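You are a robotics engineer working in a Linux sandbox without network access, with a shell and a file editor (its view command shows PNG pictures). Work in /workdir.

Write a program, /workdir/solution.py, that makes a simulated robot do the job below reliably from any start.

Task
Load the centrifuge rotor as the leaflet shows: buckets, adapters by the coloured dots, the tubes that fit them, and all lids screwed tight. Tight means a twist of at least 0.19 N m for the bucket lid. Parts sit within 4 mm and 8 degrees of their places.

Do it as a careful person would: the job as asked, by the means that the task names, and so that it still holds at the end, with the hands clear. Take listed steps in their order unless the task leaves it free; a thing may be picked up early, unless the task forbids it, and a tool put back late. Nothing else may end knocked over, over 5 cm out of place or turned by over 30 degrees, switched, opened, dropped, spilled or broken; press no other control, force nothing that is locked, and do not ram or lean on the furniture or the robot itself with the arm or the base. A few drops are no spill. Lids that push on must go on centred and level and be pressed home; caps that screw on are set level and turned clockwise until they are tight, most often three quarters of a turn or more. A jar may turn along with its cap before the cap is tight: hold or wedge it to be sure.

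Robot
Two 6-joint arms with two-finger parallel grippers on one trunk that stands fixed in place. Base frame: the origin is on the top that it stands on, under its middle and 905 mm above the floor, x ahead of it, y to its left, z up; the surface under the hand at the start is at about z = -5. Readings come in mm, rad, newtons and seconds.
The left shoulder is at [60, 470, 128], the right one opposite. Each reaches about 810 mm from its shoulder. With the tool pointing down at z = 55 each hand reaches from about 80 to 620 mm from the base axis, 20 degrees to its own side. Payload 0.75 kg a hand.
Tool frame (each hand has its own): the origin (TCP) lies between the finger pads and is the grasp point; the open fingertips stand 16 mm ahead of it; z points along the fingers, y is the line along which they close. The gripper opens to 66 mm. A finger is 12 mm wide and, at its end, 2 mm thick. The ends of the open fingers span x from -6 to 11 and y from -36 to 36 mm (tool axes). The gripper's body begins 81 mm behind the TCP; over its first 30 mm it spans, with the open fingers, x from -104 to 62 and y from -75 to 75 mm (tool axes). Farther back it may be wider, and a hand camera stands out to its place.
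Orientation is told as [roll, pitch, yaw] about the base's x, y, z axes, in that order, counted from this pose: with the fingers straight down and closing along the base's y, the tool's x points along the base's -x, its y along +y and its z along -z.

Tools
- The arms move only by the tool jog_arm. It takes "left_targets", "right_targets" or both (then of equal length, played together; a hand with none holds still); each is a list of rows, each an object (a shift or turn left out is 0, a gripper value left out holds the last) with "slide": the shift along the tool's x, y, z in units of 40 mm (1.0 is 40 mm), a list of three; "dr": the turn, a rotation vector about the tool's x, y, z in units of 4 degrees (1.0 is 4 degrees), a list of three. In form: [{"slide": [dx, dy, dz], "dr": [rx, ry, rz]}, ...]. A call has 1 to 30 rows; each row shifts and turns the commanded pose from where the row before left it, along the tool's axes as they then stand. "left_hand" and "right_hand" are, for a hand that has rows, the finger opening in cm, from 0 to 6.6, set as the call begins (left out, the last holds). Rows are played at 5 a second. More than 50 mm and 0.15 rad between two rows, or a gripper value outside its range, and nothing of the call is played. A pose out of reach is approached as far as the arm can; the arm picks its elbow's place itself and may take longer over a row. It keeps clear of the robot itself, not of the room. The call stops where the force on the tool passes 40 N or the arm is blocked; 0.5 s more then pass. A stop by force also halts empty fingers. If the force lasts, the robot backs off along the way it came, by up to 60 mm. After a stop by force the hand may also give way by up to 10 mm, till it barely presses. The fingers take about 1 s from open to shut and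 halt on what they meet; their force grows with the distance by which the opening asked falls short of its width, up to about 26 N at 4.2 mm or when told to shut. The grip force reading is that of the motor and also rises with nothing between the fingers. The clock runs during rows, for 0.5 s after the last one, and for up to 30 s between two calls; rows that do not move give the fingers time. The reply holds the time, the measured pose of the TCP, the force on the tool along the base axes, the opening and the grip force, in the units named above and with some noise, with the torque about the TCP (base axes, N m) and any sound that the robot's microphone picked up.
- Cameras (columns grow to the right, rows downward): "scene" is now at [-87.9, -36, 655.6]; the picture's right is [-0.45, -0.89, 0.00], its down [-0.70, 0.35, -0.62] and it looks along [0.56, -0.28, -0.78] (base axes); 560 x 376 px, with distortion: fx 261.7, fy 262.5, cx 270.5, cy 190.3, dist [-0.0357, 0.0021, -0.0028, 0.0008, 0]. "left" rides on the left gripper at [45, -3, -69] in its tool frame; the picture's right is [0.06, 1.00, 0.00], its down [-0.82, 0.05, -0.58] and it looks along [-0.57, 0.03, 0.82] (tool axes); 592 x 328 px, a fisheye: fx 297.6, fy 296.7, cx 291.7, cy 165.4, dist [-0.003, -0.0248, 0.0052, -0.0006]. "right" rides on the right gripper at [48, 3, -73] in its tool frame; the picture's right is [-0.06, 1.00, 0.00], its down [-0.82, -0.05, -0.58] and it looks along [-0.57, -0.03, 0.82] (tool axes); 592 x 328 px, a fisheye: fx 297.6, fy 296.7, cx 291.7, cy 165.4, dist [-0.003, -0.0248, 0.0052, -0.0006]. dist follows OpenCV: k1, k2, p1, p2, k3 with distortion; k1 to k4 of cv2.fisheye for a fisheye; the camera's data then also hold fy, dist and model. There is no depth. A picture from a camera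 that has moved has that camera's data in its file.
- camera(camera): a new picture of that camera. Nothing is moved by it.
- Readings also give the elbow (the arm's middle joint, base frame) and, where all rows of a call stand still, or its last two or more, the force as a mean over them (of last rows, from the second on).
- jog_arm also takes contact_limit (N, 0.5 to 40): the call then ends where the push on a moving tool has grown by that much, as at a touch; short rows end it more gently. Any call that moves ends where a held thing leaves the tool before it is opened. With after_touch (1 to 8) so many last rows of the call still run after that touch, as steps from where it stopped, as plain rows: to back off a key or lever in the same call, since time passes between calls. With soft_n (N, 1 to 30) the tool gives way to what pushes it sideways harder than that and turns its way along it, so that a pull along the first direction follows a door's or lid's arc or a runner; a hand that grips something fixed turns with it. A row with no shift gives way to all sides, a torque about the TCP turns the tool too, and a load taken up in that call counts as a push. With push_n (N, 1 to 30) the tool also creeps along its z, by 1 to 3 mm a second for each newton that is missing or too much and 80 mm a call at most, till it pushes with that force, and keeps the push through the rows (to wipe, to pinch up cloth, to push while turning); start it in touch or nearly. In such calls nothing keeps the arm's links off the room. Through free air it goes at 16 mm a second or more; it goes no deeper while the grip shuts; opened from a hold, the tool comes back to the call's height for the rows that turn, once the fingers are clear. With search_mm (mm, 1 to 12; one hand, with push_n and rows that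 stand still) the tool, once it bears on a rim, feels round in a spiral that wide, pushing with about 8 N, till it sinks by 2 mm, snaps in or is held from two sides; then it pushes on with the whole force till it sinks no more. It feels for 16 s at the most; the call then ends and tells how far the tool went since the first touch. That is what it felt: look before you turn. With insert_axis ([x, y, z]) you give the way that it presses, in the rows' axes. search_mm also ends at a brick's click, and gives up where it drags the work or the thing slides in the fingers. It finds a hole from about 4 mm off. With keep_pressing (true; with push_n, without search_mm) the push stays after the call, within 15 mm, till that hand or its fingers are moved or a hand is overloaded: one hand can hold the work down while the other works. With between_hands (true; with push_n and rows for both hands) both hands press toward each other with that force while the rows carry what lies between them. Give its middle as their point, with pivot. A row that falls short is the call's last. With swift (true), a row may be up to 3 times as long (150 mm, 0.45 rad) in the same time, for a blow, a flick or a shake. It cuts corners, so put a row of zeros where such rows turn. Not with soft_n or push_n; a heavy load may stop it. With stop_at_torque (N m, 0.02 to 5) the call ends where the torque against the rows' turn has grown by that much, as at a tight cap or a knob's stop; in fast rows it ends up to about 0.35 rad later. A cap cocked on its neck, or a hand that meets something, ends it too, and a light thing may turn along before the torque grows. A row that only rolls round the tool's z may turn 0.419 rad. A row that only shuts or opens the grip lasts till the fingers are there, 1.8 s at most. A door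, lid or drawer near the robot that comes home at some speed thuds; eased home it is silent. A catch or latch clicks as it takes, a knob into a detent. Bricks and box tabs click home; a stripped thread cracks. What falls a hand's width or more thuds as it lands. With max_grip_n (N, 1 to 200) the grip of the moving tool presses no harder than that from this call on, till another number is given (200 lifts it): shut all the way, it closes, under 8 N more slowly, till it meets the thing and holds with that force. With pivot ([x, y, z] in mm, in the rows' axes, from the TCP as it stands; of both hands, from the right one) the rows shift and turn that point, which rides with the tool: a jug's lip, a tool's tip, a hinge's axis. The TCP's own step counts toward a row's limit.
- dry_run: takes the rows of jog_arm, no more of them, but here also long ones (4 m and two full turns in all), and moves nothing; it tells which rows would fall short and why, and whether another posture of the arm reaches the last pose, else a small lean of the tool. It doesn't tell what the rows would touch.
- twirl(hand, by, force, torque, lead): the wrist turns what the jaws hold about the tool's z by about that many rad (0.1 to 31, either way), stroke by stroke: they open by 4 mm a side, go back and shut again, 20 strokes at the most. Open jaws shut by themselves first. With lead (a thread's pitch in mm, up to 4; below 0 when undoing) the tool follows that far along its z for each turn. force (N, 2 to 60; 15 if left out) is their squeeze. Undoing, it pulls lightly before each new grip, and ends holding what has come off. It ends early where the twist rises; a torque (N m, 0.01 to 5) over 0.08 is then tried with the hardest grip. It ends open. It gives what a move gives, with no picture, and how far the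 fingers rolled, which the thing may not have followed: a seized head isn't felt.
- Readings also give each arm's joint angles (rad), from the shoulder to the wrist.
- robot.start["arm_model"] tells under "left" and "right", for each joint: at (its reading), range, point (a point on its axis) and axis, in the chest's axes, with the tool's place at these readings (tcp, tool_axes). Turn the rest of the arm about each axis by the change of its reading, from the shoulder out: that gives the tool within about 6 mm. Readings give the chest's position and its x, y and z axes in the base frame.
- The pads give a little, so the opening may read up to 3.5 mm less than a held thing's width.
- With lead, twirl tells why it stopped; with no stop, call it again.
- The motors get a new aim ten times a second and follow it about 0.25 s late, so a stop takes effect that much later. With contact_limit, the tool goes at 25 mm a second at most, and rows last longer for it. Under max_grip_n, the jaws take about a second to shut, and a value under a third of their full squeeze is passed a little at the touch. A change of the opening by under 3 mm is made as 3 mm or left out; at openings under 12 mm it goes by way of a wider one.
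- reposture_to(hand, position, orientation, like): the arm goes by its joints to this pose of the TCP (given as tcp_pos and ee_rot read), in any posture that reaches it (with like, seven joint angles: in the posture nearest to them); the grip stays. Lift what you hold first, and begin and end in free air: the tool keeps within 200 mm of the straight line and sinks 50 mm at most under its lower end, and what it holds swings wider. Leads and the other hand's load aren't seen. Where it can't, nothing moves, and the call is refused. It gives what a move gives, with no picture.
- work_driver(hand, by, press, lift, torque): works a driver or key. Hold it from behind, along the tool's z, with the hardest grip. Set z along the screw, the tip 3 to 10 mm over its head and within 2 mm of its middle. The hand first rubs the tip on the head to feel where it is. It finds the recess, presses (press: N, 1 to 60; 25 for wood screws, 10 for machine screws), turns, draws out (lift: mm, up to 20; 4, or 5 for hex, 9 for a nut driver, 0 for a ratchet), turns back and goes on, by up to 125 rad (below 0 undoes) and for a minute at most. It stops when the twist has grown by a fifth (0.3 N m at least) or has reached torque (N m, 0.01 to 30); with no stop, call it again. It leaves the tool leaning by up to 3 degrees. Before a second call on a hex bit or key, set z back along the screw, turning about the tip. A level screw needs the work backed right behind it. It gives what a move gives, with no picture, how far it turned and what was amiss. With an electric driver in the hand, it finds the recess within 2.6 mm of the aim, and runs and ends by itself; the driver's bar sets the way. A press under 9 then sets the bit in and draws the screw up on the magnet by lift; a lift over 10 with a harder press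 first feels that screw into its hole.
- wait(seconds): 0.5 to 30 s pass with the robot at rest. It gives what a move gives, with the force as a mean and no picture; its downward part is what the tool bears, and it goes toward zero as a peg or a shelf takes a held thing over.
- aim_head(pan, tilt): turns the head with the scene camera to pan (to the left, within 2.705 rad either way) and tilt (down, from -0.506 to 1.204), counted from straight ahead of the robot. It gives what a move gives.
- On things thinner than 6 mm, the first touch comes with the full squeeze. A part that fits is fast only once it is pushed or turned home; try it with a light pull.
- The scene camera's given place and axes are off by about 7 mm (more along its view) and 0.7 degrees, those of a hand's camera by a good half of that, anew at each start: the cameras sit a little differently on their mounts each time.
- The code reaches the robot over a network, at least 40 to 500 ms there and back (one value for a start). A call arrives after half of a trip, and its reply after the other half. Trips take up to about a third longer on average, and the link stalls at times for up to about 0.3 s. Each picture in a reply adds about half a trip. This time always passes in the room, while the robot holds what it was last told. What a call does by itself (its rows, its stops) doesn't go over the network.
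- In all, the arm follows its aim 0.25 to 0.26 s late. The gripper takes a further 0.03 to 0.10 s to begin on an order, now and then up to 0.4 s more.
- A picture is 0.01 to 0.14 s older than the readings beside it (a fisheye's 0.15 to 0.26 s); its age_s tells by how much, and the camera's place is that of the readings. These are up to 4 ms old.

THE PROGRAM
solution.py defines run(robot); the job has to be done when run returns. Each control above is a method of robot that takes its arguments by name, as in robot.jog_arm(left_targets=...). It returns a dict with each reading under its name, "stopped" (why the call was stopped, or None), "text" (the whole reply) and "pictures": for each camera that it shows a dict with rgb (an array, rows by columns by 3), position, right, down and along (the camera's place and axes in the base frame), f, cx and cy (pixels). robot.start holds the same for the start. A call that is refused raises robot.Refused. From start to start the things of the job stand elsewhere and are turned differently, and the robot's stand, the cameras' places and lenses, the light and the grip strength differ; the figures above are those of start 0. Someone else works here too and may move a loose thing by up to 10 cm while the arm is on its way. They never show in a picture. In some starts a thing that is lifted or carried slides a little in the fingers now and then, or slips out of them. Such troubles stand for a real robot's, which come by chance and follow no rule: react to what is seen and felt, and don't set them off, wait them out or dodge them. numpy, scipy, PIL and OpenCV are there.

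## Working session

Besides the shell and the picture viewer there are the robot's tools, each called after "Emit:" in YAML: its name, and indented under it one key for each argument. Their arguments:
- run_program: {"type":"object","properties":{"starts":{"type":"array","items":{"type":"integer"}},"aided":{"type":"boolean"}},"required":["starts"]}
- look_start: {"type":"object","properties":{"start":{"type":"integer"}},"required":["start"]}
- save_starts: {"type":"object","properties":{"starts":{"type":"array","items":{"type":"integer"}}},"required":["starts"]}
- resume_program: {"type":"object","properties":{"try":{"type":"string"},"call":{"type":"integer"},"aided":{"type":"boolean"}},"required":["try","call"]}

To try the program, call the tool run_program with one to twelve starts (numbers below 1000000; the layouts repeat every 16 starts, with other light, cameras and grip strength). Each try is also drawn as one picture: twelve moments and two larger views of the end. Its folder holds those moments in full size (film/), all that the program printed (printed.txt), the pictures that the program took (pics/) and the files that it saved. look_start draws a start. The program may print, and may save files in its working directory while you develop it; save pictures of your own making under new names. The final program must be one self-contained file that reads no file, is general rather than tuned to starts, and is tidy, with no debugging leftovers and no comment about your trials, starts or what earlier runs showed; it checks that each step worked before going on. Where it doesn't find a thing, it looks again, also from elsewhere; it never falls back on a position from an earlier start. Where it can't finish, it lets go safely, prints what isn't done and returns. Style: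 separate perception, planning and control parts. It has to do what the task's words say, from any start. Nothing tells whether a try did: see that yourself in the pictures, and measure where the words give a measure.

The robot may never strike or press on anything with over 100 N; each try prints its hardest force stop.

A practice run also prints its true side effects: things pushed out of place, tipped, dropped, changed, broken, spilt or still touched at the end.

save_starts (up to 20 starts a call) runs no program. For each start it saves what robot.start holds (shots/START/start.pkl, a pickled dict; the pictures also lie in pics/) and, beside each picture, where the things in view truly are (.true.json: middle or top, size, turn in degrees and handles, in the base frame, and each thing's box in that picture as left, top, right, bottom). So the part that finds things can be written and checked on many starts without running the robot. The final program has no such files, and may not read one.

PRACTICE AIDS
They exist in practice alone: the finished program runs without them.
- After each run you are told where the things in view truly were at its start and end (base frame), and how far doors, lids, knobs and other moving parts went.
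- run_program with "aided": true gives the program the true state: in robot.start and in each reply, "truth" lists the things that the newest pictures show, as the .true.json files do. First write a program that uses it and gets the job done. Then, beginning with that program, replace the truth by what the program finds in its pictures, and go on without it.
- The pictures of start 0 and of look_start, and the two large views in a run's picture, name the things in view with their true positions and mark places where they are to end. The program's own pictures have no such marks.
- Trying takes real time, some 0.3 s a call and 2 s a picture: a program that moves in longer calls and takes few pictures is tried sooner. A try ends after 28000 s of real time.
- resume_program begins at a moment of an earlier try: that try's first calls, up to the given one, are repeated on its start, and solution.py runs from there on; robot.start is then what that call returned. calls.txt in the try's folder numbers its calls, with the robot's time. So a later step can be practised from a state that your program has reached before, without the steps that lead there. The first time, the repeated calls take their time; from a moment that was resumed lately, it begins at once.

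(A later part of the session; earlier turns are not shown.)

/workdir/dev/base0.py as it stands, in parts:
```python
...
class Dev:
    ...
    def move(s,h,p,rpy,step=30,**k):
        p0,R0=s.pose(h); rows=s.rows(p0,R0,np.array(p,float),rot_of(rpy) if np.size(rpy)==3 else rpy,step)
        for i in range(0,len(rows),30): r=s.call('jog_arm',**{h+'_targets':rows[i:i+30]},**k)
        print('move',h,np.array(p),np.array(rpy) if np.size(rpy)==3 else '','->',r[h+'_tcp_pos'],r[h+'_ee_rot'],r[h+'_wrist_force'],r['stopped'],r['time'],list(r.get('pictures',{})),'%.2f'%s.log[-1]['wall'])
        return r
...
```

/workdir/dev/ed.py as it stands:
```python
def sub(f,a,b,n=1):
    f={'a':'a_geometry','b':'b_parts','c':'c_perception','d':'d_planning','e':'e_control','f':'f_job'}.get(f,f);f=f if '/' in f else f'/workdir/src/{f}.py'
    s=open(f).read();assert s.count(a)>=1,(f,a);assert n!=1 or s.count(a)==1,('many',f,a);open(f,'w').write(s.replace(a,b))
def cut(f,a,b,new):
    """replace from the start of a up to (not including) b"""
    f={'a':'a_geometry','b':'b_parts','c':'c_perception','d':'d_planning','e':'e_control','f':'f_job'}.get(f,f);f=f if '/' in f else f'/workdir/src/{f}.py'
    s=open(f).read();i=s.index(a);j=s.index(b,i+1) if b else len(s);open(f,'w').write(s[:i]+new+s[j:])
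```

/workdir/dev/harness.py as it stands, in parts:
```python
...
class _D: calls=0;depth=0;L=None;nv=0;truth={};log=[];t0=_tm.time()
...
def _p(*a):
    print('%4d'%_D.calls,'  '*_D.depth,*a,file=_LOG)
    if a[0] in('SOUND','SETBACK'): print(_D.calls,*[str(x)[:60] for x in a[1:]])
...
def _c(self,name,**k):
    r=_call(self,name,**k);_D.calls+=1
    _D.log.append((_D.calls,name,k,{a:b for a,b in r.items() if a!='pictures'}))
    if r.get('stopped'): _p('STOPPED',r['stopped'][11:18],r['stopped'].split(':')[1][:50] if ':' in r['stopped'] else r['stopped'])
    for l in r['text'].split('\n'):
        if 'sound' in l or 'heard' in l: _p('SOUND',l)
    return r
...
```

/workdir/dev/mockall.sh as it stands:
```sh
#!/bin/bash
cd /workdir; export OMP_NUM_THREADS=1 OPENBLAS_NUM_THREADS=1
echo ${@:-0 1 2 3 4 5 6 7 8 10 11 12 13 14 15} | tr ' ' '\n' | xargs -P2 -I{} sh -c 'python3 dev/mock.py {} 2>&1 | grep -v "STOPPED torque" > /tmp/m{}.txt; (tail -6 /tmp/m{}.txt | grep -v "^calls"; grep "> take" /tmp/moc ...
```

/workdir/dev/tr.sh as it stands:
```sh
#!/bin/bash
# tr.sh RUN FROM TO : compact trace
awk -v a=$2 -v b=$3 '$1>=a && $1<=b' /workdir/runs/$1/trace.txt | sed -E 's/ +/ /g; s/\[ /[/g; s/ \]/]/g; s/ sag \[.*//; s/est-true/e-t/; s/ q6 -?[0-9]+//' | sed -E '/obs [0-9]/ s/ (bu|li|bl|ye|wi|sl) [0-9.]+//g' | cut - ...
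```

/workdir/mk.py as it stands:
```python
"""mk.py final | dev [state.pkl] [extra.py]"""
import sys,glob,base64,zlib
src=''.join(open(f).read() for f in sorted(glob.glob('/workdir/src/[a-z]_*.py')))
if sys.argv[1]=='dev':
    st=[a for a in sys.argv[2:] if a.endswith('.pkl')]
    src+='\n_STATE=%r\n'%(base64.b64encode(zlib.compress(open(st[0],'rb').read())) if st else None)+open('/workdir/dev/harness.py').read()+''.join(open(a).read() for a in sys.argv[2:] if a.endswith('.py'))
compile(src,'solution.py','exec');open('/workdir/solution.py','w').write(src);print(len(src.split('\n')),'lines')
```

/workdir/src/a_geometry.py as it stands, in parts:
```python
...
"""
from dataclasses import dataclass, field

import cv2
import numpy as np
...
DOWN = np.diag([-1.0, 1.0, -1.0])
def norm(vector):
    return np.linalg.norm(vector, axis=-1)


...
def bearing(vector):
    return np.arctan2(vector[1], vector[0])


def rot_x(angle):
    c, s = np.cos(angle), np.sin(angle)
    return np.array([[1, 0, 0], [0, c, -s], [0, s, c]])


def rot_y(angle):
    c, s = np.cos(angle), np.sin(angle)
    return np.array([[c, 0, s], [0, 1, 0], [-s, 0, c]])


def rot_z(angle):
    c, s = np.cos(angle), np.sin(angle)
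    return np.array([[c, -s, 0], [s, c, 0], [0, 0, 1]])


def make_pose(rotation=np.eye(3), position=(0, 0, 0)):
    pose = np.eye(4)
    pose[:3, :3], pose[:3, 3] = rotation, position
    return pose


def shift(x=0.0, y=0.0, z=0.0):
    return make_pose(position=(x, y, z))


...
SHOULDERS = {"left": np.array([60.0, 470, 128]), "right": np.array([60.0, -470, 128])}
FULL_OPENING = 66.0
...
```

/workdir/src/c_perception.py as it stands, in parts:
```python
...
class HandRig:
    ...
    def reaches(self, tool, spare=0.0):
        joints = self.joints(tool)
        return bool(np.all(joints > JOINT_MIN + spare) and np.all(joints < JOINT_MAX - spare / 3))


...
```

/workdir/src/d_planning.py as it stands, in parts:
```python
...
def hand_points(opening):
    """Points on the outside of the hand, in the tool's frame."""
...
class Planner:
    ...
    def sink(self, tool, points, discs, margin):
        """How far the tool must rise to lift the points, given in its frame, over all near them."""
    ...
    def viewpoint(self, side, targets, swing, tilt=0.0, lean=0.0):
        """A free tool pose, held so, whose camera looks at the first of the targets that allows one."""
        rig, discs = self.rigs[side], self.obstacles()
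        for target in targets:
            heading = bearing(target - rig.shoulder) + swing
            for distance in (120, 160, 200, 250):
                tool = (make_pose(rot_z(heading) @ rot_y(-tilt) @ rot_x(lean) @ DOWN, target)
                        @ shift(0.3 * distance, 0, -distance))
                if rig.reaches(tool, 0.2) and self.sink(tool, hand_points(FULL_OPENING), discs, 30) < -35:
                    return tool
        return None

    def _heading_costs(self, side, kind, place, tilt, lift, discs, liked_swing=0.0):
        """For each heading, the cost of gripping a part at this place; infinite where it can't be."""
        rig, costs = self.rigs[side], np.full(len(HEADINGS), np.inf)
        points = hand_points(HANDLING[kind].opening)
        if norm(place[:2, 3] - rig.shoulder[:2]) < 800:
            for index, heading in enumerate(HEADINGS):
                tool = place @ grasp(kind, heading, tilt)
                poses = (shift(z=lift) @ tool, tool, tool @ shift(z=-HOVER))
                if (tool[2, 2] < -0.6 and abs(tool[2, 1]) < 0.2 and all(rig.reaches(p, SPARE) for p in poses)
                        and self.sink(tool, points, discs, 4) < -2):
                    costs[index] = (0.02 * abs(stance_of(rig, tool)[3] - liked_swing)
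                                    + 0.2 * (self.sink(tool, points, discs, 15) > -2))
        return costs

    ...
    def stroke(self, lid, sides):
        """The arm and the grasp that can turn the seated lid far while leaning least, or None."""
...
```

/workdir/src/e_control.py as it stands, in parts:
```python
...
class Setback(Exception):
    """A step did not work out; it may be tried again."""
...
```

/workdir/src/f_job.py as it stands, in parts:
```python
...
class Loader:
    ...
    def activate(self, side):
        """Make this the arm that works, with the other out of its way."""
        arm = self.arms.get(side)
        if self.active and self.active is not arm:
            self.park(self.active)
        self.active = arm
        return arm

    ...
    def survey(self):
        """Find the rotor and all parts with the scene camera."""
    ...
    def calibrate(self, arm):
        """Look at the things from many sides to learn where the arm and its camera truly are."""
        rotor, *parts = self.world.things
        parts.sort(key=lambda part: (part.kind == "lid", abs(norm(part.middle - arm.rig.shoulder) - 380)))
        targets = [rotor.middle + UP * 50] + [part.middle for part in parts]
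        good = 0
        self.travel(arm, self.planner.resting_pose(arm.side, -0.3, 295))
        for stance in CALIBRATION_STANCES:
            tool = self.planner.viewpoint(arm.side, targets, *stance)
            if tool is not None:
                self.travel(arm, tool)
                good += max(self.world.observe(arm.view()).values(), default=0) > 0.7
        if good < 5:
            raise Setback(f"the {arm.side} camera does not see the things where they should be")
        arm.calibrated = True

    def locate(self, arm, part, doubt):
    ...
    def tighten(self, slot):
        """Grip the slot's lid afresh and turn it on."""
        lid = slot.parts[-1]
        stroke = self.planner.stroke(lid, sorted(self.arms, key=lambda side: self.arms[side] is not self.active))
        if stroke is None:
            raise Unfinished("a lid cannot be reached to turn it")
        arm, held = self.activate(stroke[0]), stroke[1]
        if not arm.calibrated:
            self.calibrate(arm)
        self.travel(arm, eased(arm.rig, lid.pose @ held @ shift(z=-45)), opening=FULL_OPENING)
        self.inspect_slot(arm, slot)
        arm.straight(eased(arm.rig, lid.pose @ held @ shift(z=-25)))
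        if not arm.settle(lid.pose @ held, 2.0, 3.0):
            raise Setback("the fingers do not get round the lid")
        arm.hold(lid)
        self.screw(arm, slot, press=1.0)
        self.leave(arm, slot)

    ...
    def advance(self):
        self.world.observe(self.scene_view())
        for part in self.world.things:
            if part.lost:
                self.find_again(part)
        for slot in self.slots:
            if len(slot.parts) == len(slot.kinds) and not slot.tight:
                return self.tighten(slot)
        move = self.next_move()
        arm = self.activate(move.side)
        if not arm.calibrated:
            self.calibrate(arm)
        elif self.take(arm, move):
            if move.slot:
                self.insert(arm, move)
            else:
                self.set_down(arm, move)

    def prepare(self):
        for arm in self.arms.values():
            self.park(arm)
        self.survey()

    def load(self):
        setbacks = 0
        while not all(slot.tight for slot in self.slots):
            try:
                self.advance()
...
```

```bash
cd /workdir && cat > /tmp/e4.py <<'EOF'
exec(open('/workdir/dev/ed.py').read())
sub('a','from dataclasses import dataclass, field\n','from dataclasses import dataclass, field\nfrom itertools import product\n')
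cut('d','        for target in targets:\n','    def _heading_costs','''        for outward, target, distance in product((0, 0.25, 0.5), targets, (120, 160, 200)):
            turn = rot_z(bearing(target - rig.shoulder)) @ rot_y(-outward) @ rot_z(swing) @ rot_y(-tilt) @ rot_x(lean)
            tool = make_pose(turn @ DOWN, target) @ shift(0.3 * distance, 0, -distance)
            if rig.reaches(tool, 0.35) and self.sink(tool, hand_points(FULL_OPENING), discs, 30) < -35:
                return tool
        return None

''')
sub('f','''        if good < 5:
            raise Setback(f"the {arm.side} camera does not see the things where they should be")
        arm.calibrated = True
''','''        arm.calibrated = good >= 5

    def employ(self, side):
        """Make this the arm that works, with a fresh try at its calibration if that failed before."""
        arm = self.activate(side)
        if not arm.calibrated:
            self.calibrate(arm)
        if not arm.calibrated:
            raise Setback(f"the {arm.side} camera does not see the things where they should be")
        return arm
''')
sub('f','''        arm, held = self.activate(stroke[0]), stroke[1]
        if not arm.calibrated:
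            self.calibrate(arm)
''','''        arm, held = self.employ(stroke[0]), stroke[1]
''')
sub('f','''        arm = self.activate(move.side)
        if not arm.calibrated:
            self.calibrate(arm)
        elif self.take''','''        arm = self.employ(move.side)
        if self.take''')
sub('f','''        self.survey()

''','''        self.survey()
        rotor = self.slots[0].rotor
        for side in sorted(SHOULDERS, key=lambda side: -norm(SHOULDERS[side] - rotor.middle)):
            self.calibrate(self.activate(side))

''')
sub('/workdir/dev/harness.py',"""    for l in r['text']""","""    if 'left the tool' in str(r.get('stopped')) and 'truth' in r and _D.L.active.load:
        t=_D.L.active.load;_p('SOUND','DROP',t.kind,'from',t.middle,'hand x',_D.L.active.tool[:2,0])
    for l in r['text']""")
EOF
python3 /tmp/e4.py && python3 mk.py dev && time dev/mockall.sh 11 3 | cut -c1-220
```

```text
1794 lines
start 3 robot s 863 cpu 12 in rotor 16 turns [9.27, 9.27, 9.27, 9.27]
r:bu0>2 r:bu0>0 r:bu0>1 r:bu0>3 r:ye0>3 r:bl0>0 r:bl0>2 r:ye0>1 r:sl0>3 r:sl0>1 r:wi0>0 r:wi0>2 r:li0>2 r:li0>0 r:li0>3 r:li0>1 
start 11 robot s 898 cpu 15 in rotor 16 turns [9.27, 9.25, 9.25, 9.27]
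r:bu0>2 r:bu0>0 r:bu0>1 r:bu10>3 r:bl0>0 r:bl0>2 r:ye0>3 r:ye0>1 r:wi0>0 r:wi0>2 r:sl0>3 r:sl0>1 r:li0>3 r:li0>0 r:li10>1 l:li0>[ r:li0>2 
real	0m15.173s
user	0m27.065s
sys	0m0.096s
```

Emit:
run_program:
  starts: [0,1,2,4,5,6,8,10,11,13]
  aided: true

```text
start 0: the program ran to its end; ended at 1073 s after 542 calls; force stops 0; side effects: none; picture: runs/016_start0/film.png
truly, at the start (base frame, mm): rotor bucket middle [300.0, -81.0, 38.0], turned 5.0 degrees; tube adapter middle [268.0, -420.0, 44.0], turned -85.0 degrees; wide culture tube middle [249.0, -592.0, 60.0], turned -85.0 degrees; rotor bucket middle [292.0, 19.0, 38.0], turned 5.0 degrees; tube adapter middle [358.0, -412.0, 44.0], turned -85.0 degrees; slim culture tube middle [311.0, -587.0, 60.0], turned -85.0 degrees; rotor bucket middle [390.0, -73.0, 38.0], turned 5.0 degrees; tube adapter middle [364.0, -492.0, 44.0], turned -85.0 degrees; wide culture tube middle [434.0, -577.0, 60.0], turned -85.0 degrees; rotor bucket middle [382.0, 26.0, 38.0], turned 5.0 degrees; tube adapter middle [274.0, -499.0, 44.0], turned -85.0 degrees; slim culture tube middle [372.0, -582.0, 60.0], turned -85.0 degrees; bucket lid middle [211.0, -88.0, 30.0], turned -85.0 degrees; bucket lid middle [203.0, 7.0, 30.0], turned -85.0 degrees; bucket lid middle [240.0, 105.0, 30.0], turned -85.0 degrees; bucket lid middle [330.0, 112.0, 30.0], turned -85.0 degrees
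truly, at the end (base frame, mm): rotor bucket middle [264.0, -205.0, 50.0], turned -41.0 degrees; tube adapter middle [367.0, -293.0, 60.0], turned -65.0 degrees; wide culture tube middle [263.0, -203.0, 78.0], turned -7.0 degrees; rotor bucket middle [358.0, -197.0, 50.0], turned 49.0 degrees; tube adapter middle [358.0, -197.0, 60.0], turned -67.0 degrees; slim culture tube middle [270.0, -301.0, 78.0], turned -20.0 degrees; rotor bucket middle [270.0, -301.0, 50.0], turned 49.0 degrees; tube adapter middle [264.0, -204.0, 60.0], turned -37.0 degrees; wide culture tube middle [368.0, -294.0, 78.0], turned -35.0 degrees; rotor bucket middle [368.0, -293.0, 50.0], turned -41.0 degrees; tube adapter middle [270.0, -301.0, 60.0], turned -38.0 degrees; slim culture tube middle [358.0, -197.0, 78.0], turned -36.0 degrees; bucket lid middle [264.0, -205.0, 111.0], turned 179.0 degrees; bucket lid middle [368.0, -293.0, 111.0], turned 138.0 degrees; bucket lid middle [358.0, -197.0, 111.0], turned 137.0 degrees; bucket lid middle [270.0, -301.0, 111.0], turned 125.0 degrees
calls 542 wall 1337

start 1: the program ran to its end; ended at 1399 s after 628 calls; force stops 0; side effects: none; picture: runs/016_start1/film.png
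truly, at the start (base frame, mm): rotor bucket middle [293.0, -26.0, 33.0], turned 8.0 degrees; tube adapter middle [282.0, -367.0, 39.0], turned -82.0 degrees; wide culture tube middle [273.0, -539.0, 56.0], turned -82.0 degrees; rotor bucket middle [279.0, 73.0, 33.0], turned 8.0 degrees; tube adapter middle [371.0, -354.0, 39.0], turned -82.0 degrees; slim culture tube middle [335.0, -531.0, 56.0], turned -82.0 degrees; rotor bucket middle [382.0, -14.0, 33.0], turned 8.0 degrees; tube adapter middle [382.0, -433.0, 39.0], turned -82.0 degrees; wide culture tube middle [458.0, -513.0, 56.0], turned -82.0 degrees; rotor bucket middle [368.0, 85.0, 33.0], turned 8.0 degrees; tube adapter middle [293.0, -446.0, 39.0], turned -82.0 degrees; slim culture tube middle [396.0, -522.0, 56.0], turned -82.0 degrees; bucket lid middle [204.0, -39.0, 25.0], turned -82.0 degrees; bucket lid middle [191.0, 55.0, 25.0], turned -82.0 degrees; bucket lid middle [222.0, 155.0, 25.0], turned -82.0 degrees; bucket lid middle [311.0, 168.0, 25.0], turned -82.0 degrees
truly, at the end (base frame, mm): rotor bucket middle [277.0, -249.0, 45.0], turned 52.0 degrees; tube adapter middle [265.0, -152.0, 55.0], turned -58.0 degrees; wide culture tube middle [265.0, -152.0, 74.0], turned -20.0 degrees; rotor bucket middle [360.0, -141.0, 45.0], turned 52.0 degrees; tube adapter middle [277.0, -249.0, 55.0], turned -59.0 degrees; slim culture tube middle [276.0, -249.0, 74.0], turned -30.0 degrees; rotor bucket middle [265.0, -152.0, 45.0], turned -38.0 degrees; tube adapter middle [374.0, -234.0, 55.0], turned -42.0 degrees; wide culture tube middle [374.0, -234.0, 74.0], turned -42.0 degrees; rotor bucket middle [373.0, -234.0, 45.0], turned -38.0 degrees; tube adapter middle [360.0, -141.0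, 55.0], turned -29.0 degrees; slim culture tube middle [361.0, -141.0, 74.0], turned -15.0 degrees; bucket lid middle [360.0, -141.0, 106.0], turned 157.0 degrees; bucket lid middle [373.0, -234.0, 106.0], turned 162.0 degrees; bucket lid middle [265.0, -152.0, 106.0], turned 154.0 degrees; bucket lid middle [277.0, -249.0, 106.0], turned 127.0 degrees
166 the bucket is not where it was
280 DROP blue adapter from [ 386.6 -433.3   45.1] hand x [-1.  0.]
280 the right arm stopped: stopped in row 5 (right hand): the he
calls 628 wall 1685

start 2: the program ran to its end; ended at 1175 s after 615 calls; force stops 0; side effects: none; picture: runs/016_start2/film.png
truly, at the start (base frame, mm): rotor bucket middle [330.0, -72.0, 33.0], turned 7.0 degrees; tube adapter middle [312.0, -412.0, 39.0], turned -83.0 degrees; wide culture tube middle [301.0, -585.0, 56.0], turned -83.0 degrees; rotor bucket middle [318.0, 27.0, 33.0], turned 7.0 degrees; tube adapter middle [402.0, -401.0, 39.0], turned -83.0 degrees; slim culture tube middle [362.0, -577.0, 56.0], turned -83.0 degrees; rotor bucket middle [420.0, -61.0, 33.0], turned 7.0 degrees; tube adapter middle [412.0, -480.0, 39.0], turned -83.0 degrees; wide culture tube middle [485.0, -562.0, 56.0], turned -83.0 degrees; rotor bucket middle [407.0, 38.0, 33.0], turned 7.0 degrees; tube adapter middle [322.0, -491.0, 39.0], turned -83.0 degrees; slim culture tube middle [424.0, -569.0, 56.0], turned -83.0 degrees; bucket lid middle [241.0, -83.0, 25.0], turned -83.0 degrees; bucket lid middle [229.0, 11.0, 25.0], turned -83.0 degrees; bucket lid middle [262.0, 111.0, 25.0], turned -83.0 degrees; bucket lid middle [351.0, 122.0, 25.0], turned -83.0 degrees
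truly, at the end (base frame, mm): rotor bucket middle [311.0, -295.0, 45.0], turned 51.0 degrees; tube adapter middle [299.0, -197.0, 55.0], turned -46.0 degrees; wide culture tube middle [299.0, -198.0, 74.0], turned -2.0 degrees; rotor bucket middle [407.0, -281.0, 45.0], turned -39.0 degrees; tube adapter middle [393.0, -187.0, 55.0], turned -63.0 degrees; slim culture tube middle [311.0, -296.0, 74.0], turned -17.0 degrees; rotor bucket middle [393.0, -186.0, 45.0], turned 51.0 degrees; tube adapter middle [406.0, -281.0, 55.0], turned -62.0 degrees; wide culture tube middle [406.0, -282.0, 74.0], turned -48.0 degrees; rotor bucket middle [299.0, -197.0, 45.0], turned -39.0 degrees; tube adapter middle [311.0, -295.0, 55.0], turned -45.0 degrees; slim culture tube middle [393.0, -188.0, 74.0], turned -33.0 degrees; bucket lid middle [311.0, -295.0, 106.0], turned 168.0 degrees; bucket lid middle [299.0, -197.0, 106.0], turned 156.0 degrees; bucket lid middle [407.0, -281.0, 106.0], turned 125.0 degrees; bucket lid middle [393.0, -186.0, 106.0], turned 119.0 degrees
calls 615 wall 1485

start 4: the program ran to its end; ended at 1230 s after 543 calls; force stops 0; side effects: none; picture: runs/016_start4/film.png
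truly, at the start (base frame, mm): rotor bucket middle [314.0, -111.0, 38.0], turned 11.0 degrees; tube adapter middle [322.0, -451.0, 44.0], turned -79.0 degrees; wide culture tube middle [323.0, -624.0, 60.0], turned -79.0 degrees; rotor bucket middle [294.0, -13.0, 38.0], turned 11.0 degrees; tube adapter middle [410.0, -433.0, 44.0], turned -79.0 degrees; slim culture tube middle [384.0, -612.0, 60.0], turned -79.0 degrees; rotor bucket middle [402.0, -93.0, 38.0], turned 11.0 degrees; tube adapter middle [426.0, -512.0, 44.0], turned -79.0 degrees; wide culture tube middle [506.0, -587.0, 60.0], turned -79.0 degrees; rotor bucket middle [382.0, 5.0, 38.0], turned 11.0 degrees; tube adapter middle [338.0, -530.0, 44.0], turned -79.0 degrees; slim culture tube middle [445.0, -600.0, 60.0], turned -79.0 degrees; bucket lid middle [226.0, -129.0, 30.0], turned -79.0 degrees; bucket lid middle [207.0, -36.0, 30.0], turned -79.0 degrees; bucket lid middle [232.0, 66.0, 30.0], turned -79.0 degrees; bucket lid middle [320.0, 84.0, 30.0], turned -79.0 degrees
truly, at the end (base frame, mm): rotor bucket middle [312.0, -335.0, 50.0], turned 55.0 degrees; tube adapter middle [292.0, -239.0, 60.0], turned -36.0 degrees; wide culture tube middle [406.0, -314.0, 78.0], turned -21.0 degrees; rotor bucket middle [293.0, -238.0, 50.0], turned -34.0 degrees; tube adapter middle [312.0, -334.0, 60.0], turned -48.0 degrees; slim culture tube middle [313.0, -334.0, 78.0], turned -18.0 degrees; rotor bucket middle [388.0, -221.0, 50.0], turned 55.0 degrees; tube adapter middle [405.0, -315.0, 60.0], turned -50.0 degrees; wide culture tube middle [292.0, -239.0, 78.0], turned -23.0 degrees; rotor bucket middle [405.0, -315.0, 50.0], turned -34.0 degrees; tube adapter middle [388.0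, -221.0, 60.0], turned -22.0 degrees; slim culture tube middle [389.0, -221.0, 78.0], turned -23.0 degrees; bucket lid middle [312.0, -335.0, 111.0], turned 152.0 degrees; bucket lid middle [388.0, -221.0, 111.0], turned 151.0 degrees; bucket lid middle [405.0, -315.0, 111.0], turned 147.0 degrees; bucket lid middle [293.0, -238.0, 111.0], turned 150.0 degrees
calls 543 wall 1512

start 5: the program ran to its end; ended at 1014 s after 501 calls; force stops 0; side effects: rotor lid1 is still touched; picture: runs/016_start5/film.png
truly, at the start (base frame, mm): rotor bucket middle [317.0, 118.0, 36.0], turned 4.0 degrees; tube adapter middle [282.0, -221.0, 42.0], turned -86.0 degrees; wide culture tube middle [262.0, -393.0, 58.0], turned -86.0 degrees; rotor bucket middle [309.0, 218.0, 36.0], turned 4.0 degrees; tube adapter middle [372.0, -214.0, 42.0], turned -86.0 degrees; slim culture tube middle [324.0, -388.0, 58.0], turned -86.0 degrees; rotor bucket middle [407.0, 125.0, 36.0], turned 4.0 degrees; tube adapter middle [378.0, -294.0, 42.0], turned -86.0 degrees; wide culture tube middle [448.0, -379.0, 58.0], turned -86.0 degrees; rotor bucket middle [399.0, 224.0, 36.0], turned 4.0 degrees; tube adapter middle [288.0, -301.0, 42.0], turned -86.0 degrees; slim culture tube middle [386.0, -383.0, 58.0], turned -86.0 degrees; bucket lid middle [227.0, 111.0, 28.0], turned -86.0 degrees; bucket lid middle [220.0, 206.0, 28.0], turned -86.0 degrees; bucket lid middle [258.0, 304.0, 28.0], turned -86.0 degrees; bucket lid middle [348.0, 311.0, 28.0], turned -86.0 degrees
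truly, at the end (base frame, mm): rotor bucket middle [381.0, -97.0, 48.0], turned 139.0 degrees; tube adapter middle [279.0, -7.0, 58.0], turned -69.0 degrees; wide culture tube middle [381.0, -95.0, 76.0], turned -5.0 degrees; rotor bucket middle [279.0, -7.0, 48.0], turned -41.0 degrees; tube adapter middle [285.0, -105.0, 58.0], turned -68.0 degrees; slim culture tube middle [285.0, -105.0, 76.0], turned -36.0 degrees; rotor bucket middle [286.0, -104.0, 48.0], turned -131.0 degrees; tube adapter middle [382.0, -96.0, 58.0], turned -67.0 degrees; wide culture tube middle [279.0, -6.0, 76.0], turned -36.0 degrees; rotor bucket middle [375.0, -1.0, 48.0], turned -131.0 degrees; tube adapter middle [375.0, -1.0, 58.0], turned -67.0 degrees; slim culture tube middle [375.0, 0.0, 76.0], turned -54.0 degrees; bucket lid middle [377.0, -1.0, 163.0], turned -66.0 degrees; bucket lid middle [220.0, 206.0, 28.0], turned -86.0 degrees; bucket lid middle [258.0, 304.0, 28.0], turned -86.0 degrees; bucket lid middle [348.0, 311.0, 28.0], turned -86.0 degrees
64 the fingers do not get round the bucket
501 the lid does not pass over the tube
501 holding
Not done: holding
calls 501 wall 1117

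start 6: the program ran to its end; ended at 1170 s after 615 calls; force stops 0; side effects: none; picture: runs/016_start6/film.png
truly, at the start (base frame, mm): rotor bucket middle [329.0, 213.0, 35.0], turned -8.0 degrees; tube adapter middle [224.0, -111.0, 41.0], turned -98.0 degrees; wide culture tube middle [169.0, -275.0, 57.0], turned -98.0 degrees; rotor bucket middle [342.0, 312.0, 35.0], turned -8.0 degrees; tube adapter middle [314.0, -123.0, 41.0], turned -98.0 degrees; slim culture tube middle [230.0, -283.0, 57.0], turned -98.0 degrees; rotor bucket middle [418.0, 201.0, 35.0], turned -8.0 degrees; tube adapter middle [303.0, -202.0, 41.0], turned -98.0 degrees; wide culture tube middle [353.0, -300.0, 57.0], turned -98.0 degrees; rotor bucket middle [431.0, 300.0, 35.0], turned -8.0 degrees; tube adapter middle [214.0, -190.0, 41.0], turned -98.0 degrees; slim culture tube middle [292.0, -292.0, 57.0], turned -98.0 degrees; bucket lid middle [240.0, 225.0, 27.0], turned -98.0 degrees; bucket lid middle [252.0, 319.0, 27.0], turned -98.0 degrees; bucket lid middle [310.0, 407.0, 27.0], turned -98.0 degrees; bucket lid middle [399.0, 395.0, 27.0], turned -98.0 degrees
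truly, at the end (base frame, mm): rotor bucket middle [349.0, -9.0, 47.0], turned -54.0 degrees; tube adapter middle [266.0, 98.0, 57.0], turned -92.0 degrees; wide culture tube middle [349.0, -11.0, 75.0], turned -120.0 degrees; rotor bucket middle [361.0, 84.0, 47.0], turned 36.0 degrees; tube adapter middle [361.0, 84.0, 57.0], turned -63.0 degrees; slim culture tube middle [253.0, 2.0, 75.0], turned -75.0 degrees; rotor bucket middle [265.0, 98.0, 47.0], turned -54.0 degrees; tube adapter middle [349.0, -10.0, 57.0], turned -92.0 degrees; wide culture tube middle [266.0, 99.0, 75.0], turned -62.0 degrees; rotor bucket middle [253.0, 2.0, 47.0], turned -144.0 degrees; tube adapter middle [253.0, 1.0, 57.0], turned -93.0 degrees; slim culture tube middle [360.0, 83.0, 75.0], turned -63.0 degrees; bucket lid middle [265.0, 98.0, 108.0], turned 147.0 degrees; bucket lid middle [361.0, 84.0, 108.0], turned 172.0 degrees; bucket lid middle [349.0, -9.0, 108.0], turned 69.0 degrees; bucket lid middle [253.0, 2.0, 108.0], turned 119.0 degrees
170 the fingers do not get round the blue adapter
278 the fingers do not get round the yellow adapter
289 the fingers do not get round the yellow adapter
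calls 615 wall 1449

start 8: the program ran to its end; ended at 1364 s after 707 calls; force stops 0; side effects: none; picture: runs/016_start8/film.png
truly, at the start (base frame, mm): rotor bucket middle [312.0, 104.0, 39.0], turned 2.0 degrees; tube adapter middle [267.0, -234.0, 45.0], turned -88.0 degrees; wide culture tube middle [241.0, -405.0, 62.0], turned -88.0 degrees; rotor bucket middle [308.0, 204.0, 39.0], turned 2.0 degrees; tube adapter middle [357.0, -230.0, 45.0], turned -88.0 degrees; slim culture tube middle [303.0, -402.0, 62.0], turned -88.0 degrees; rotor bucket middle [402.0, 108.0, 39.0], turned 2.0 degrees; tube adapter middle [360.0, -310.0, 45.0], turned -88.0 degrees; wide culture tube middle [427.0, -397.0, 62.0], turned -88.0 degrees; rotor bucket middle [398.0, 207.0, 39.0], turned 2.0 degrees; tube adapter middle [270.0, -314.0, 45.0], turned -88.0 degrees; slim culture tube middle [365.0, -400.0, 62.0], turned -88.0 degrees; bucket lid middle [222.0, 100.0, 31.0], turned -88.0 degrees; bucket lid middle [218.0, 195.0, 31.0], turned -88.0 degrees; bucket lid middle [259.0, 292.0, 31.0], turned -88.0 degrees; bucket lid middle [349.0, 295.0, 31.0], turned -88.0 degrees
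truly, at the end (base frame, mm): rotor bucket middle [365.0, -15.0, 51.0], turned -134.0 degrees; tube adapter middle [371.0, -110.0, 61.0], turned -85.0 degrees; wide culture tube middle [371.0, -111.0, 80.0], turned -55.0 degrees; rotor bucket middle [273.0, -115.0, 51.0], turned 46.0 degrees; tube adapter middle [365.0, -14.0, 61.0], turned -72.0 degrees; slim culture tube middle [366.0, -14.0, 80.0], turned -42.0 degrees; rotor bucket middle [269.0, -21.0, 51.0], turned -43.0 degrees; tube adapter middle [269.0, -21.0, 61.0], turned -53.0 degrees; wide culture tube middle [268.0, -21.0, 80.0], turned -44.0 degrees; rotor bucket middle [371.0, -111.0, 51.0], turned -43.0 degrees; tube adapter middle [273.0, -116.0, 61.0], turned -53.0 degrees; slim culture tube middle [274.0, -116.0, 80.0], turned -47.0 degrees; bucket lid middle [365.0, -15.0, 112.0], turned 126.0 degrees; bucket lid middle [269.0, -21.0, 112.0], turned 1.0 degrees; bucket lid middle [371.0, -111.0, 112.0], turned 106.0 degrees; bucket lid middle [273.0, -115.0, 112.0], turned 85.0 degrees
62 the fingers do not get round the bucket
473 the fingers do not get round the lid
calls 707 wall 1728

start 10: the program ran to its end; ended at 671 s after 402 calls; force stops 0; side effects: rotor lid2 is still touched; picture: runs/016_start10/film.png
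truly, at the start (base frame, mm): rotor bucket middle [295.0, 200.0, 40.0], turned -9.0 degrees; tube adapter middle [183.0, -122.0, 46.0], turned -99.0 degrees; wide culture tube middle [124.0, -284.0, 62.0], turned -99.0 degrees; rotor bucket middle [311.0, 298.0, 40.0], turned -9.0 degrees; tube adapter middle [272.0, -136.0, 46.0], turned -99.0 degrees; slim culture tube middle [185.0, -294.0, 62.0], turned -99.0 degrees; rotor bucket middle [384.0, 185.0, 40.0], turned -9.0 degrees; tube adapter middle [260.0, -215.0, 46.0], turned -99.0 degrees; wide culture tube middle [308.0, -314.0, 62.0], turned -99.0 degrees; rotor bucket middle [400.0, 284.0, 40.0], turned -9.0 degrees; tube adapter middle [171.0, -201.0, 46.0], turned -99.0 degrees; slim culture tube middle [246.0, -304.0, 62.0], turned -99.0 degrees; bucket lid middle [207.0, 214.0, 32.0], turned -99.0 degrees; bucket lid middle [221.0, 308.0, 32.0], turned -99.0 degrees; bucket lid middle [281.0, 394.0, 32.0], turned -99.0 degrees; bucket lid middle [370.0, 380.0, 32.0], turned -99.0 degrees
truly, at the end (base frame, mm): rotor bucket middle [309.0, -23.0, 52.0], turned -54.0 degrees; tube adapter middle [229.0, 87.0, 62.0], turned -108.0 degrees; wide culture tube middle [309.0, -21.0, 80.0], turned -79.0 degrees; rotor bucket middle [214.0, -8.0, 52.0], turned 36.0 degrees; tube adapter middle [214.0, -9.0, 62.0], turned -95.0 degrees; slim culture tube middle [214.0, -9.0, 80.0], turned -94.0 degrees; rotor bucket middle [325.0, 71.0, 52.0], turned 36.0 degrees; tube adapter middle [309.0, -22.0, 62.0], turned -78.0 degrees; wide culture tube middle [229.0, 86.0, 80.0], turned -65.0 degrees; rotor bucket middle [228.0, 87.0, 52.0], turned -54.0 degrees; tube adapter middle [325.0, 71.0, 62.0],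 turned -78.0 degrees; slim culture tube middle [325.0, 71.0, 80.0], turned -77.0 degrees; bucket lid middle [207.0, 214.0, 32.0], turned -99.0 degrees; bucket lid middle [309.0, -26.0, 168.0], turned -93.0 degrees; bucket lid middle [281.0, 394.0, 32.0], turned -99.0 degrees; bucket lid middle [370.0, 380.0, 32.0], turned -99.0 degrees
402 the lid does not pass over the tube
402 holding
Not done: holding
calls 402 wall 778

start 11: the program ran to its end; ended at 1191 s after 550 calls; force stops 0; side effects: none; picture: runs/016_start11/film.png
truly, at the start (base frame, mm): rotor bucket middle [322.0, -113.0, 34.0], turned 0.0 degrees; tube adapter middle [261.0, -448.0, 40.0], turned -90.0 degrees; wide culture tube middle [228.0, -618.0, 56.0], turned -90.0 degrees; rotor bucket middle [322.0, -13.0, 34.0], turned 0.0 degrees; tube adapter middle [351.0, -448.0, 40.0], turned -90.0 degrees; slim culture tube middle [290.0, -618.0, 56.0], turned -90.0 degrees; rotor bucket middle [412.0, -113.0, 34.0], turned 0.0 degrees; tube adapter middle [351.0, -528.0, 40.0], turned -90.0 degrees; wide culture tube middle [414.0, -618.0, 56.0], turned -90.0 degrees; rotor bucket middle [412.0, -13.0, 34.0], turned 0.0 degrees; tube adapter middle [261.0, -528.0, 40.0], turned -90.0 degrees; slim culture tube middle [352.0, -618.0, 56.0], turned -90.0 degrees; bucket lid middle [232.0, -113.0, 26.0], turned -90.0 degrees; bucket lid middle [232.0, -18.0, 26.0], turned -90.0 degrees; bucket lid middle [278.0, 77.0, 26.0], turned -90.0 degrees; bucket lid middle [368.0, 77.0, 26.0], turned -90.0 degrees
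truly, at the end (base frame, mm): rotor bucket middle [275.0, -331.0, 46.0], turned 44.0 degrees; tube adapter middle [276.0, -232.0, 56.0], turned -46.0 degrees; wide culture tube middle [372.0, -330.0, 74.0], turned -19.0 degrees; rotor bucket middle [275.0, -233.0, 46.0], turned -46.0 degrees; tube adapter middle [274.0, -331.0, 56.0], turned -61.0 degrees; slim culture tube middle [371.0, -234.0, 74.0], turned -31.0 degrees; rotor bucket middle [371.0, -235.0, 46.0], turned 44.0 degrees; tube adapter middle [372.0, -329.0, 56.0], turned -46.0 degrees; wide culture tube middle [276.0, -232.0, 74.0], turned -19.0 degrees; rotor bucket middle [371.0, -330.0, 46.0], turned -46.0 degrees; tube adapter middle [372.0, -235.0, 56.0], turned -45.0 degrees; slim culture tube middle [274.0, -332.0, 74.0], turned -31.0 degrees; bucket lid middle [371.0, -330.0, 107.0], turned 141.0 degrees; bucket lid middle [371.0, -235.0, 107.0], turned 140.0 degrees; bucket lid middle [275.0, -233.0, 107.0], turned 153.0 degrees; bucket lid middle [275.0, -331.0, 107.0], turned 111.0 degrees
calls 550 wall 1485

start 13: the program ran to its end; ended at 1081 s after 533 calls; force stops 0; side effects: none; picture: runs/016_start13/film.png
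truly, at the start (base frame, mm): rotor bucket middle [274.0, -157.0, 34.0], turned 8.0 degrees; tube adapter middle [264.0, -498.0, 40.0], turned -82.0 degrees; wide culture tube middle [256.0, -671.0, 57.0], turned -82.0 degrees; rotor bucket middle [260.0, -59.0, 34.0], turned 8.0 degrees; tube adapter middle [353.0, -485.0, 40.0], turned -82.0 degrees; slim culture tube middle [317.0, -662.0, 57.0], turned -82.0 degrees; rotor bucket middle [363.0, -144.0, 34.0], turned 8.0 degrees; tube adapter middle [364.0, -564.0, 40.0], turned -82.0 degrees; wide culture tube middle [440.0, -643.0, 57.0], turned -82.0 degrees; rotor bucket middle [349.0, -45.0, 34.0], turned 8.0 degrees; tube adapter middle [275.0, -577.0, 40.0], turned -82.0 degrees; slim culture tube middle [379.0, -653.0, 57.0], turned -82.0 degrees; bucket lid middle [185.0, -171.0, 26.0], turned -82.0 degrees; bucket lid middle [171.0, -77.0, 26.0], turned -82.0 degrees; bucket lid middle [202.0, 24.0, 26.0], turned -82.0 degrees; bucket lid middle [291.0, 37.0, 26.0], turned -82.0 degrees
truly, at the end (base frame, mm): rotor bucket middle [260.0, -380.0, 46.0], turned 52.0 degrees; tube adapter middle [355.0, -365.0, 56.0], turned -45.0 degrees; wide culture tube middle [246.0, -283.0, 75.0], turned 2.0 degrees; rotor bucket middle [355.0, -365.0, 46.0], turned -38.0 degrees; tube adapter middle [341.0, -270.0, 56.0], turned -44.0 degrees; slim culture tube middle [260.0, -382.0, 75.0], turned -27.0 degrees; rotor bucket middle [246.0, -283.0, 46.0], turned -38.0 degrees; tube adapter middle [246.0, -284.0, 56.0], turned -29.0 degrees; wide culture tube middle [355.0, -365.0, 75.0], turned -30.0 degrees; rotor bucket middle [341.0, -271.0, 46.0], turned 52.0 degrees; tube adapter middle [260.0, -381.0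, 56.0], turned -28.0 degrees; slim culture tube middle [341.0, -270.0, 75.0], turned -9.0 degrees; bucket lid middle [260.0, -380.0, 107.0], turned 141.0 degrees; bucket lid middle [355.0, -365.0, 108.0], turned 132.0 degrees; bucket lid middle [341.0, -271.0, 107.0], turned 158.0 degrees; bucket lid middle [246.0, -283.0, 107.0], turned 171.0 degrees
443 the fingers do not get round the lid
calls 533 wall 1403
```

```bash
cd /workdir && cp -r src src_v2; for s in 0 1 2 4 6 8 11 13; do echo -n "$s: "; grep -B1 "turned" runs/016_start$s/trace.txt | sed -E 's/.*Tz ([-0-9.]+) .*/\1/; s/.*turned ([0-9]+) (.).*/\1\2/' | grep -v '^--' | paste - - | awk '{printf "%s%s ", $2, ($2 ~ /T/ ? "(" $1 ") |" : "")}'; echo; done; dev/tr.sh 016_start5 498 501 | cut -c1-170;  dev/tr.sh 016_start10 399 402 | cut -c1-170
```

```text
0: 249F 536T(0.39) | 258F 539T(0.44) | 249F 534T(0.37) | 254F 533T(0.37) | 
1: 262F 537T(0.42) | 249F 536T(0.37) | 254F 534T(0.39) | 256F 539T(0.37) | 
2: 246F 537T(0.42) | 262F 539T(0.40) | 254F 534T(0.37) | 258F 543T(0.41) | 
4: 245F 536T(0.40) | 258F 539T(0.40) | 252F 539T(0.45) | 254F 540T(0.46) | 
6: 120F 451F 534T(0.36) | 258F 544T(0.55) | 254F 534T(0.37) | 249F 547T(0.66) | 
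8: 168F 490F 536T(0.37) | 249F 539T(0.44) | 258F 536T(0.39) | 193F 520F 656T(0.64) | 
11: 249F 536T(0.40) | 254F 539T(0.43) | 258F 540T(0.45) | 258F 539T(0.37) | 
13: 245F 533T(0.36) | 258F 536T(0.40) | 249F 536T(0.37) | 254F 540T(0.37) | 
 498 obs 165 li* 0.67
 498 lid moved [0.4 -0.3 0.1] [0.1 -0.3 0.1] at [228.8 111.6 25.5] e-t [0.7 1.6 3.1] tilt 0.3/0 yaw -86
 498 > insert
 499 go r 14 [377.3 -3.4 203.7] err [0.7 -0.1 -2.5] [0.1 -0.1 -0.] F [-12.8 -15.8 -8.3] Tz -0.03 w 55.9 foot 151.2 e-t [0.9 1.3 2.8] tilt 0.2/0 yaw -66
 500 obs 166 li* 0.58
 500 lid moved [-0.5 -0. 0.4] [-0.1 0. -0.] at [376.5 0.3 151.5] e-t [0.4 1.3 3.1] tilt 0.1/0 yaw -66
 501 go r 5 [378. -3.2 187.8] err [1.3 0.1 4.7] [0.5 -0.2 0.3] F [12. 17.4 3.7] Tz -0.03 w 55.9 foot 135.4 e-t [0.6 1.7 3.] tilt 0.5/0 yaw -66
 501 SETBACK the lid does not pass over the tube
 501 > recover
 501 SETBACK holding
 399 obs 126 ro 0.87 li* 0.74
 399 lid moved [0. -0.1 0.1] [-0.2 0.1 -0.] at [222.9 308. 23.] e-t [1.1 -1.1 -1.4] tilt 0.5/1 yaw -99
 399 > insert
 400 go l 21 [304. -26.3 205.3] err [-2.2 0.5 0.6] [0. -0.1 -0.] F [-11. 26.3 -12.1] Tz 0.01 w 55.0 foot 154.4 e-t [0.1 -2.7 -1.] tilt 0.1/0 yaw -94
 401 obs 127 li* 0.55
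 401 lid moved [0.1 -0. 0.3] [-0.3 0.1 0.1] at [305.2 -26.7 154.8] e-t [0.2 -2.6 -0.6] tilt 0.3/0 yaw -94
 402 go l 5 [307.5 -27.5 186.8] err [1.4 -0.4 5.3] [-0.7 -0.2 0.2] F [2.9 -5.7 -3.2] Tz 0.08 w 55.0 foot 136.1 e-t [-0.3 -1.9 -1.3] tilt 0.7/0 yaw -93
 402 SETBACK the lid does not pass over the tube
 402 > recover
 402 SETBACK holding
```

```bash
cd /workdir && for x in 5:64 6:170 6:278 8:62 8:473 13:443; do s=${x%:*}; n=${x#*:}; echo $x; dev/tr.sh 016_start$s $((n-3)) $n | grep " go " | sed -E 's/ Tz.*//' | cut -c1-120; done
```

```text
5:64
 61 go r 6 [316.1 118.5 77.2] err [-0.9 0.6 2.2] [0.3 -0.3 -0.1] F [-7.2 -21.1 -1.2]
 62 go r 1 [317.5 118.4 76.9] err [0.5 0.5 1.8] [0.2 0.2 -0.] F [-7.9 -21.5 -1.7]
 63 go r 1 [316.9 118.7 77.] err [-0.1 0.8 1.9] [0.2 0.2 -0.] F [2.2 5.4 2.4]
 64 go r 1 [318.1 116.4 71.5] err [1. -1.5 -3.5] [-0.3 -0.4 -0.1] F [3.5 9.6 2.6]
6:170
 167 go l 4 [222.7 -111.1 89.6] err [0.2 1. -3.5] [0.4 0.2 0.1] F [-1.6 5.9 3.1]
 168 go l 1 [223.5 -113.1 96.1] err [1. -1. 3.] [-0.5 -0.3 0.1] F [5.6 -17.5 -1.9]
 169 go l 1 [221. -112.3 90.7] err [-1.4 -0.2 -2.4] [0.5 0.3 0.] F [-5.5 18.9 -1.9]
 170 go l 1 [221.9 -112.6 91.1] err [-0.5 -0.5 -2.] [0.2 -0.1 -0.] F [3.8 -14.8 -3.7]
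6:278
 275 go l 3 [195.3 -54.7 95.6] err [0.7 -0.4 2.6] [0. 0.1 0.2] F [4.9 -20.8 2.4]
 276 go l 1 [193.5 -54.4 90.7] err [-1. -0.2 -2.2] [0.1 0.1 0.1] F [5.4 -20.3 2.6]
 277 go l 1 [194.7 -54.5 90.8] err [0.2 -0.3 -2.1] [-0. 0. 0.2] F [1.4 -8.9 -3.6]
 278 go l 1 [194.4 -54.6 90.8] err [-0.1 -0.4 -2.1] [-0. 0.2 -0.2] F [2.8 -14.2 -2.4]
8:62
 59 go r 7 [312.9 103.5 77.] err [1.6 3.8 3.] [0.8 -0.3 -0.2] F [-10.3 -24.4 -3.5]
 60 go r 2 [312.1 101.1 79.] err [0.8 1.4 5.] [0.7 -0.2 -0.1] F [10.9 25.8 1.4]
 61 go r 2 [310.5 97.1 71.7] err [-0.8 -2.5 -2.2] [-0.5 0.2 -0.2] F [2.9 7.2 5.4]
 62 go r 1 [311.6 98.9 70.6] err [0.2 -0.7 -3.4] [-0.2 -0. 0.1] F [-6.8 -18.2 -1.2]
8:473
 470 go r 43 [367.4 -13.2 175.5] err [0.4 1.3 -7.1] [-0.3 0.2 -0.1] F [-13.6 -19.8 -8.2]
 472 go r 3 [367.9 -15. 160.2] err [-0.4 -0.7 -2.5] [-0.3 0.4 0.1] F [2.4 2.8 4.7]
 473 go r 5 [367.8 -13.8 147.2] err [-0. 1.1 9.5] [0.7 -0.6 0.1] F [13.1 17.4 4.8]
13:443
 440 go r 6 [292. 35.3 46.4] err [0.2 -2.2 -6.4] [-0.6 -0. 0.1] F [3.1 6.7 4.6]
 441 go r 2 [291.3 37.4 55.9] err [-0.5 -0.1 3.1] [0.2 -0.1 -0.2] F [0.1 1.8 -7.]
 442 go r 1 [291.9 38.5 55.] err [0.1 1. 2.2] [0.3 0. -0.2] F [-6.3 -13. 1.7]
 443 go r 1 [292.3 38.3 55.] err [0.5 0.8 2.2] [0.2 -0.1 0.1] F [1.4 1.8 3.9]
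```

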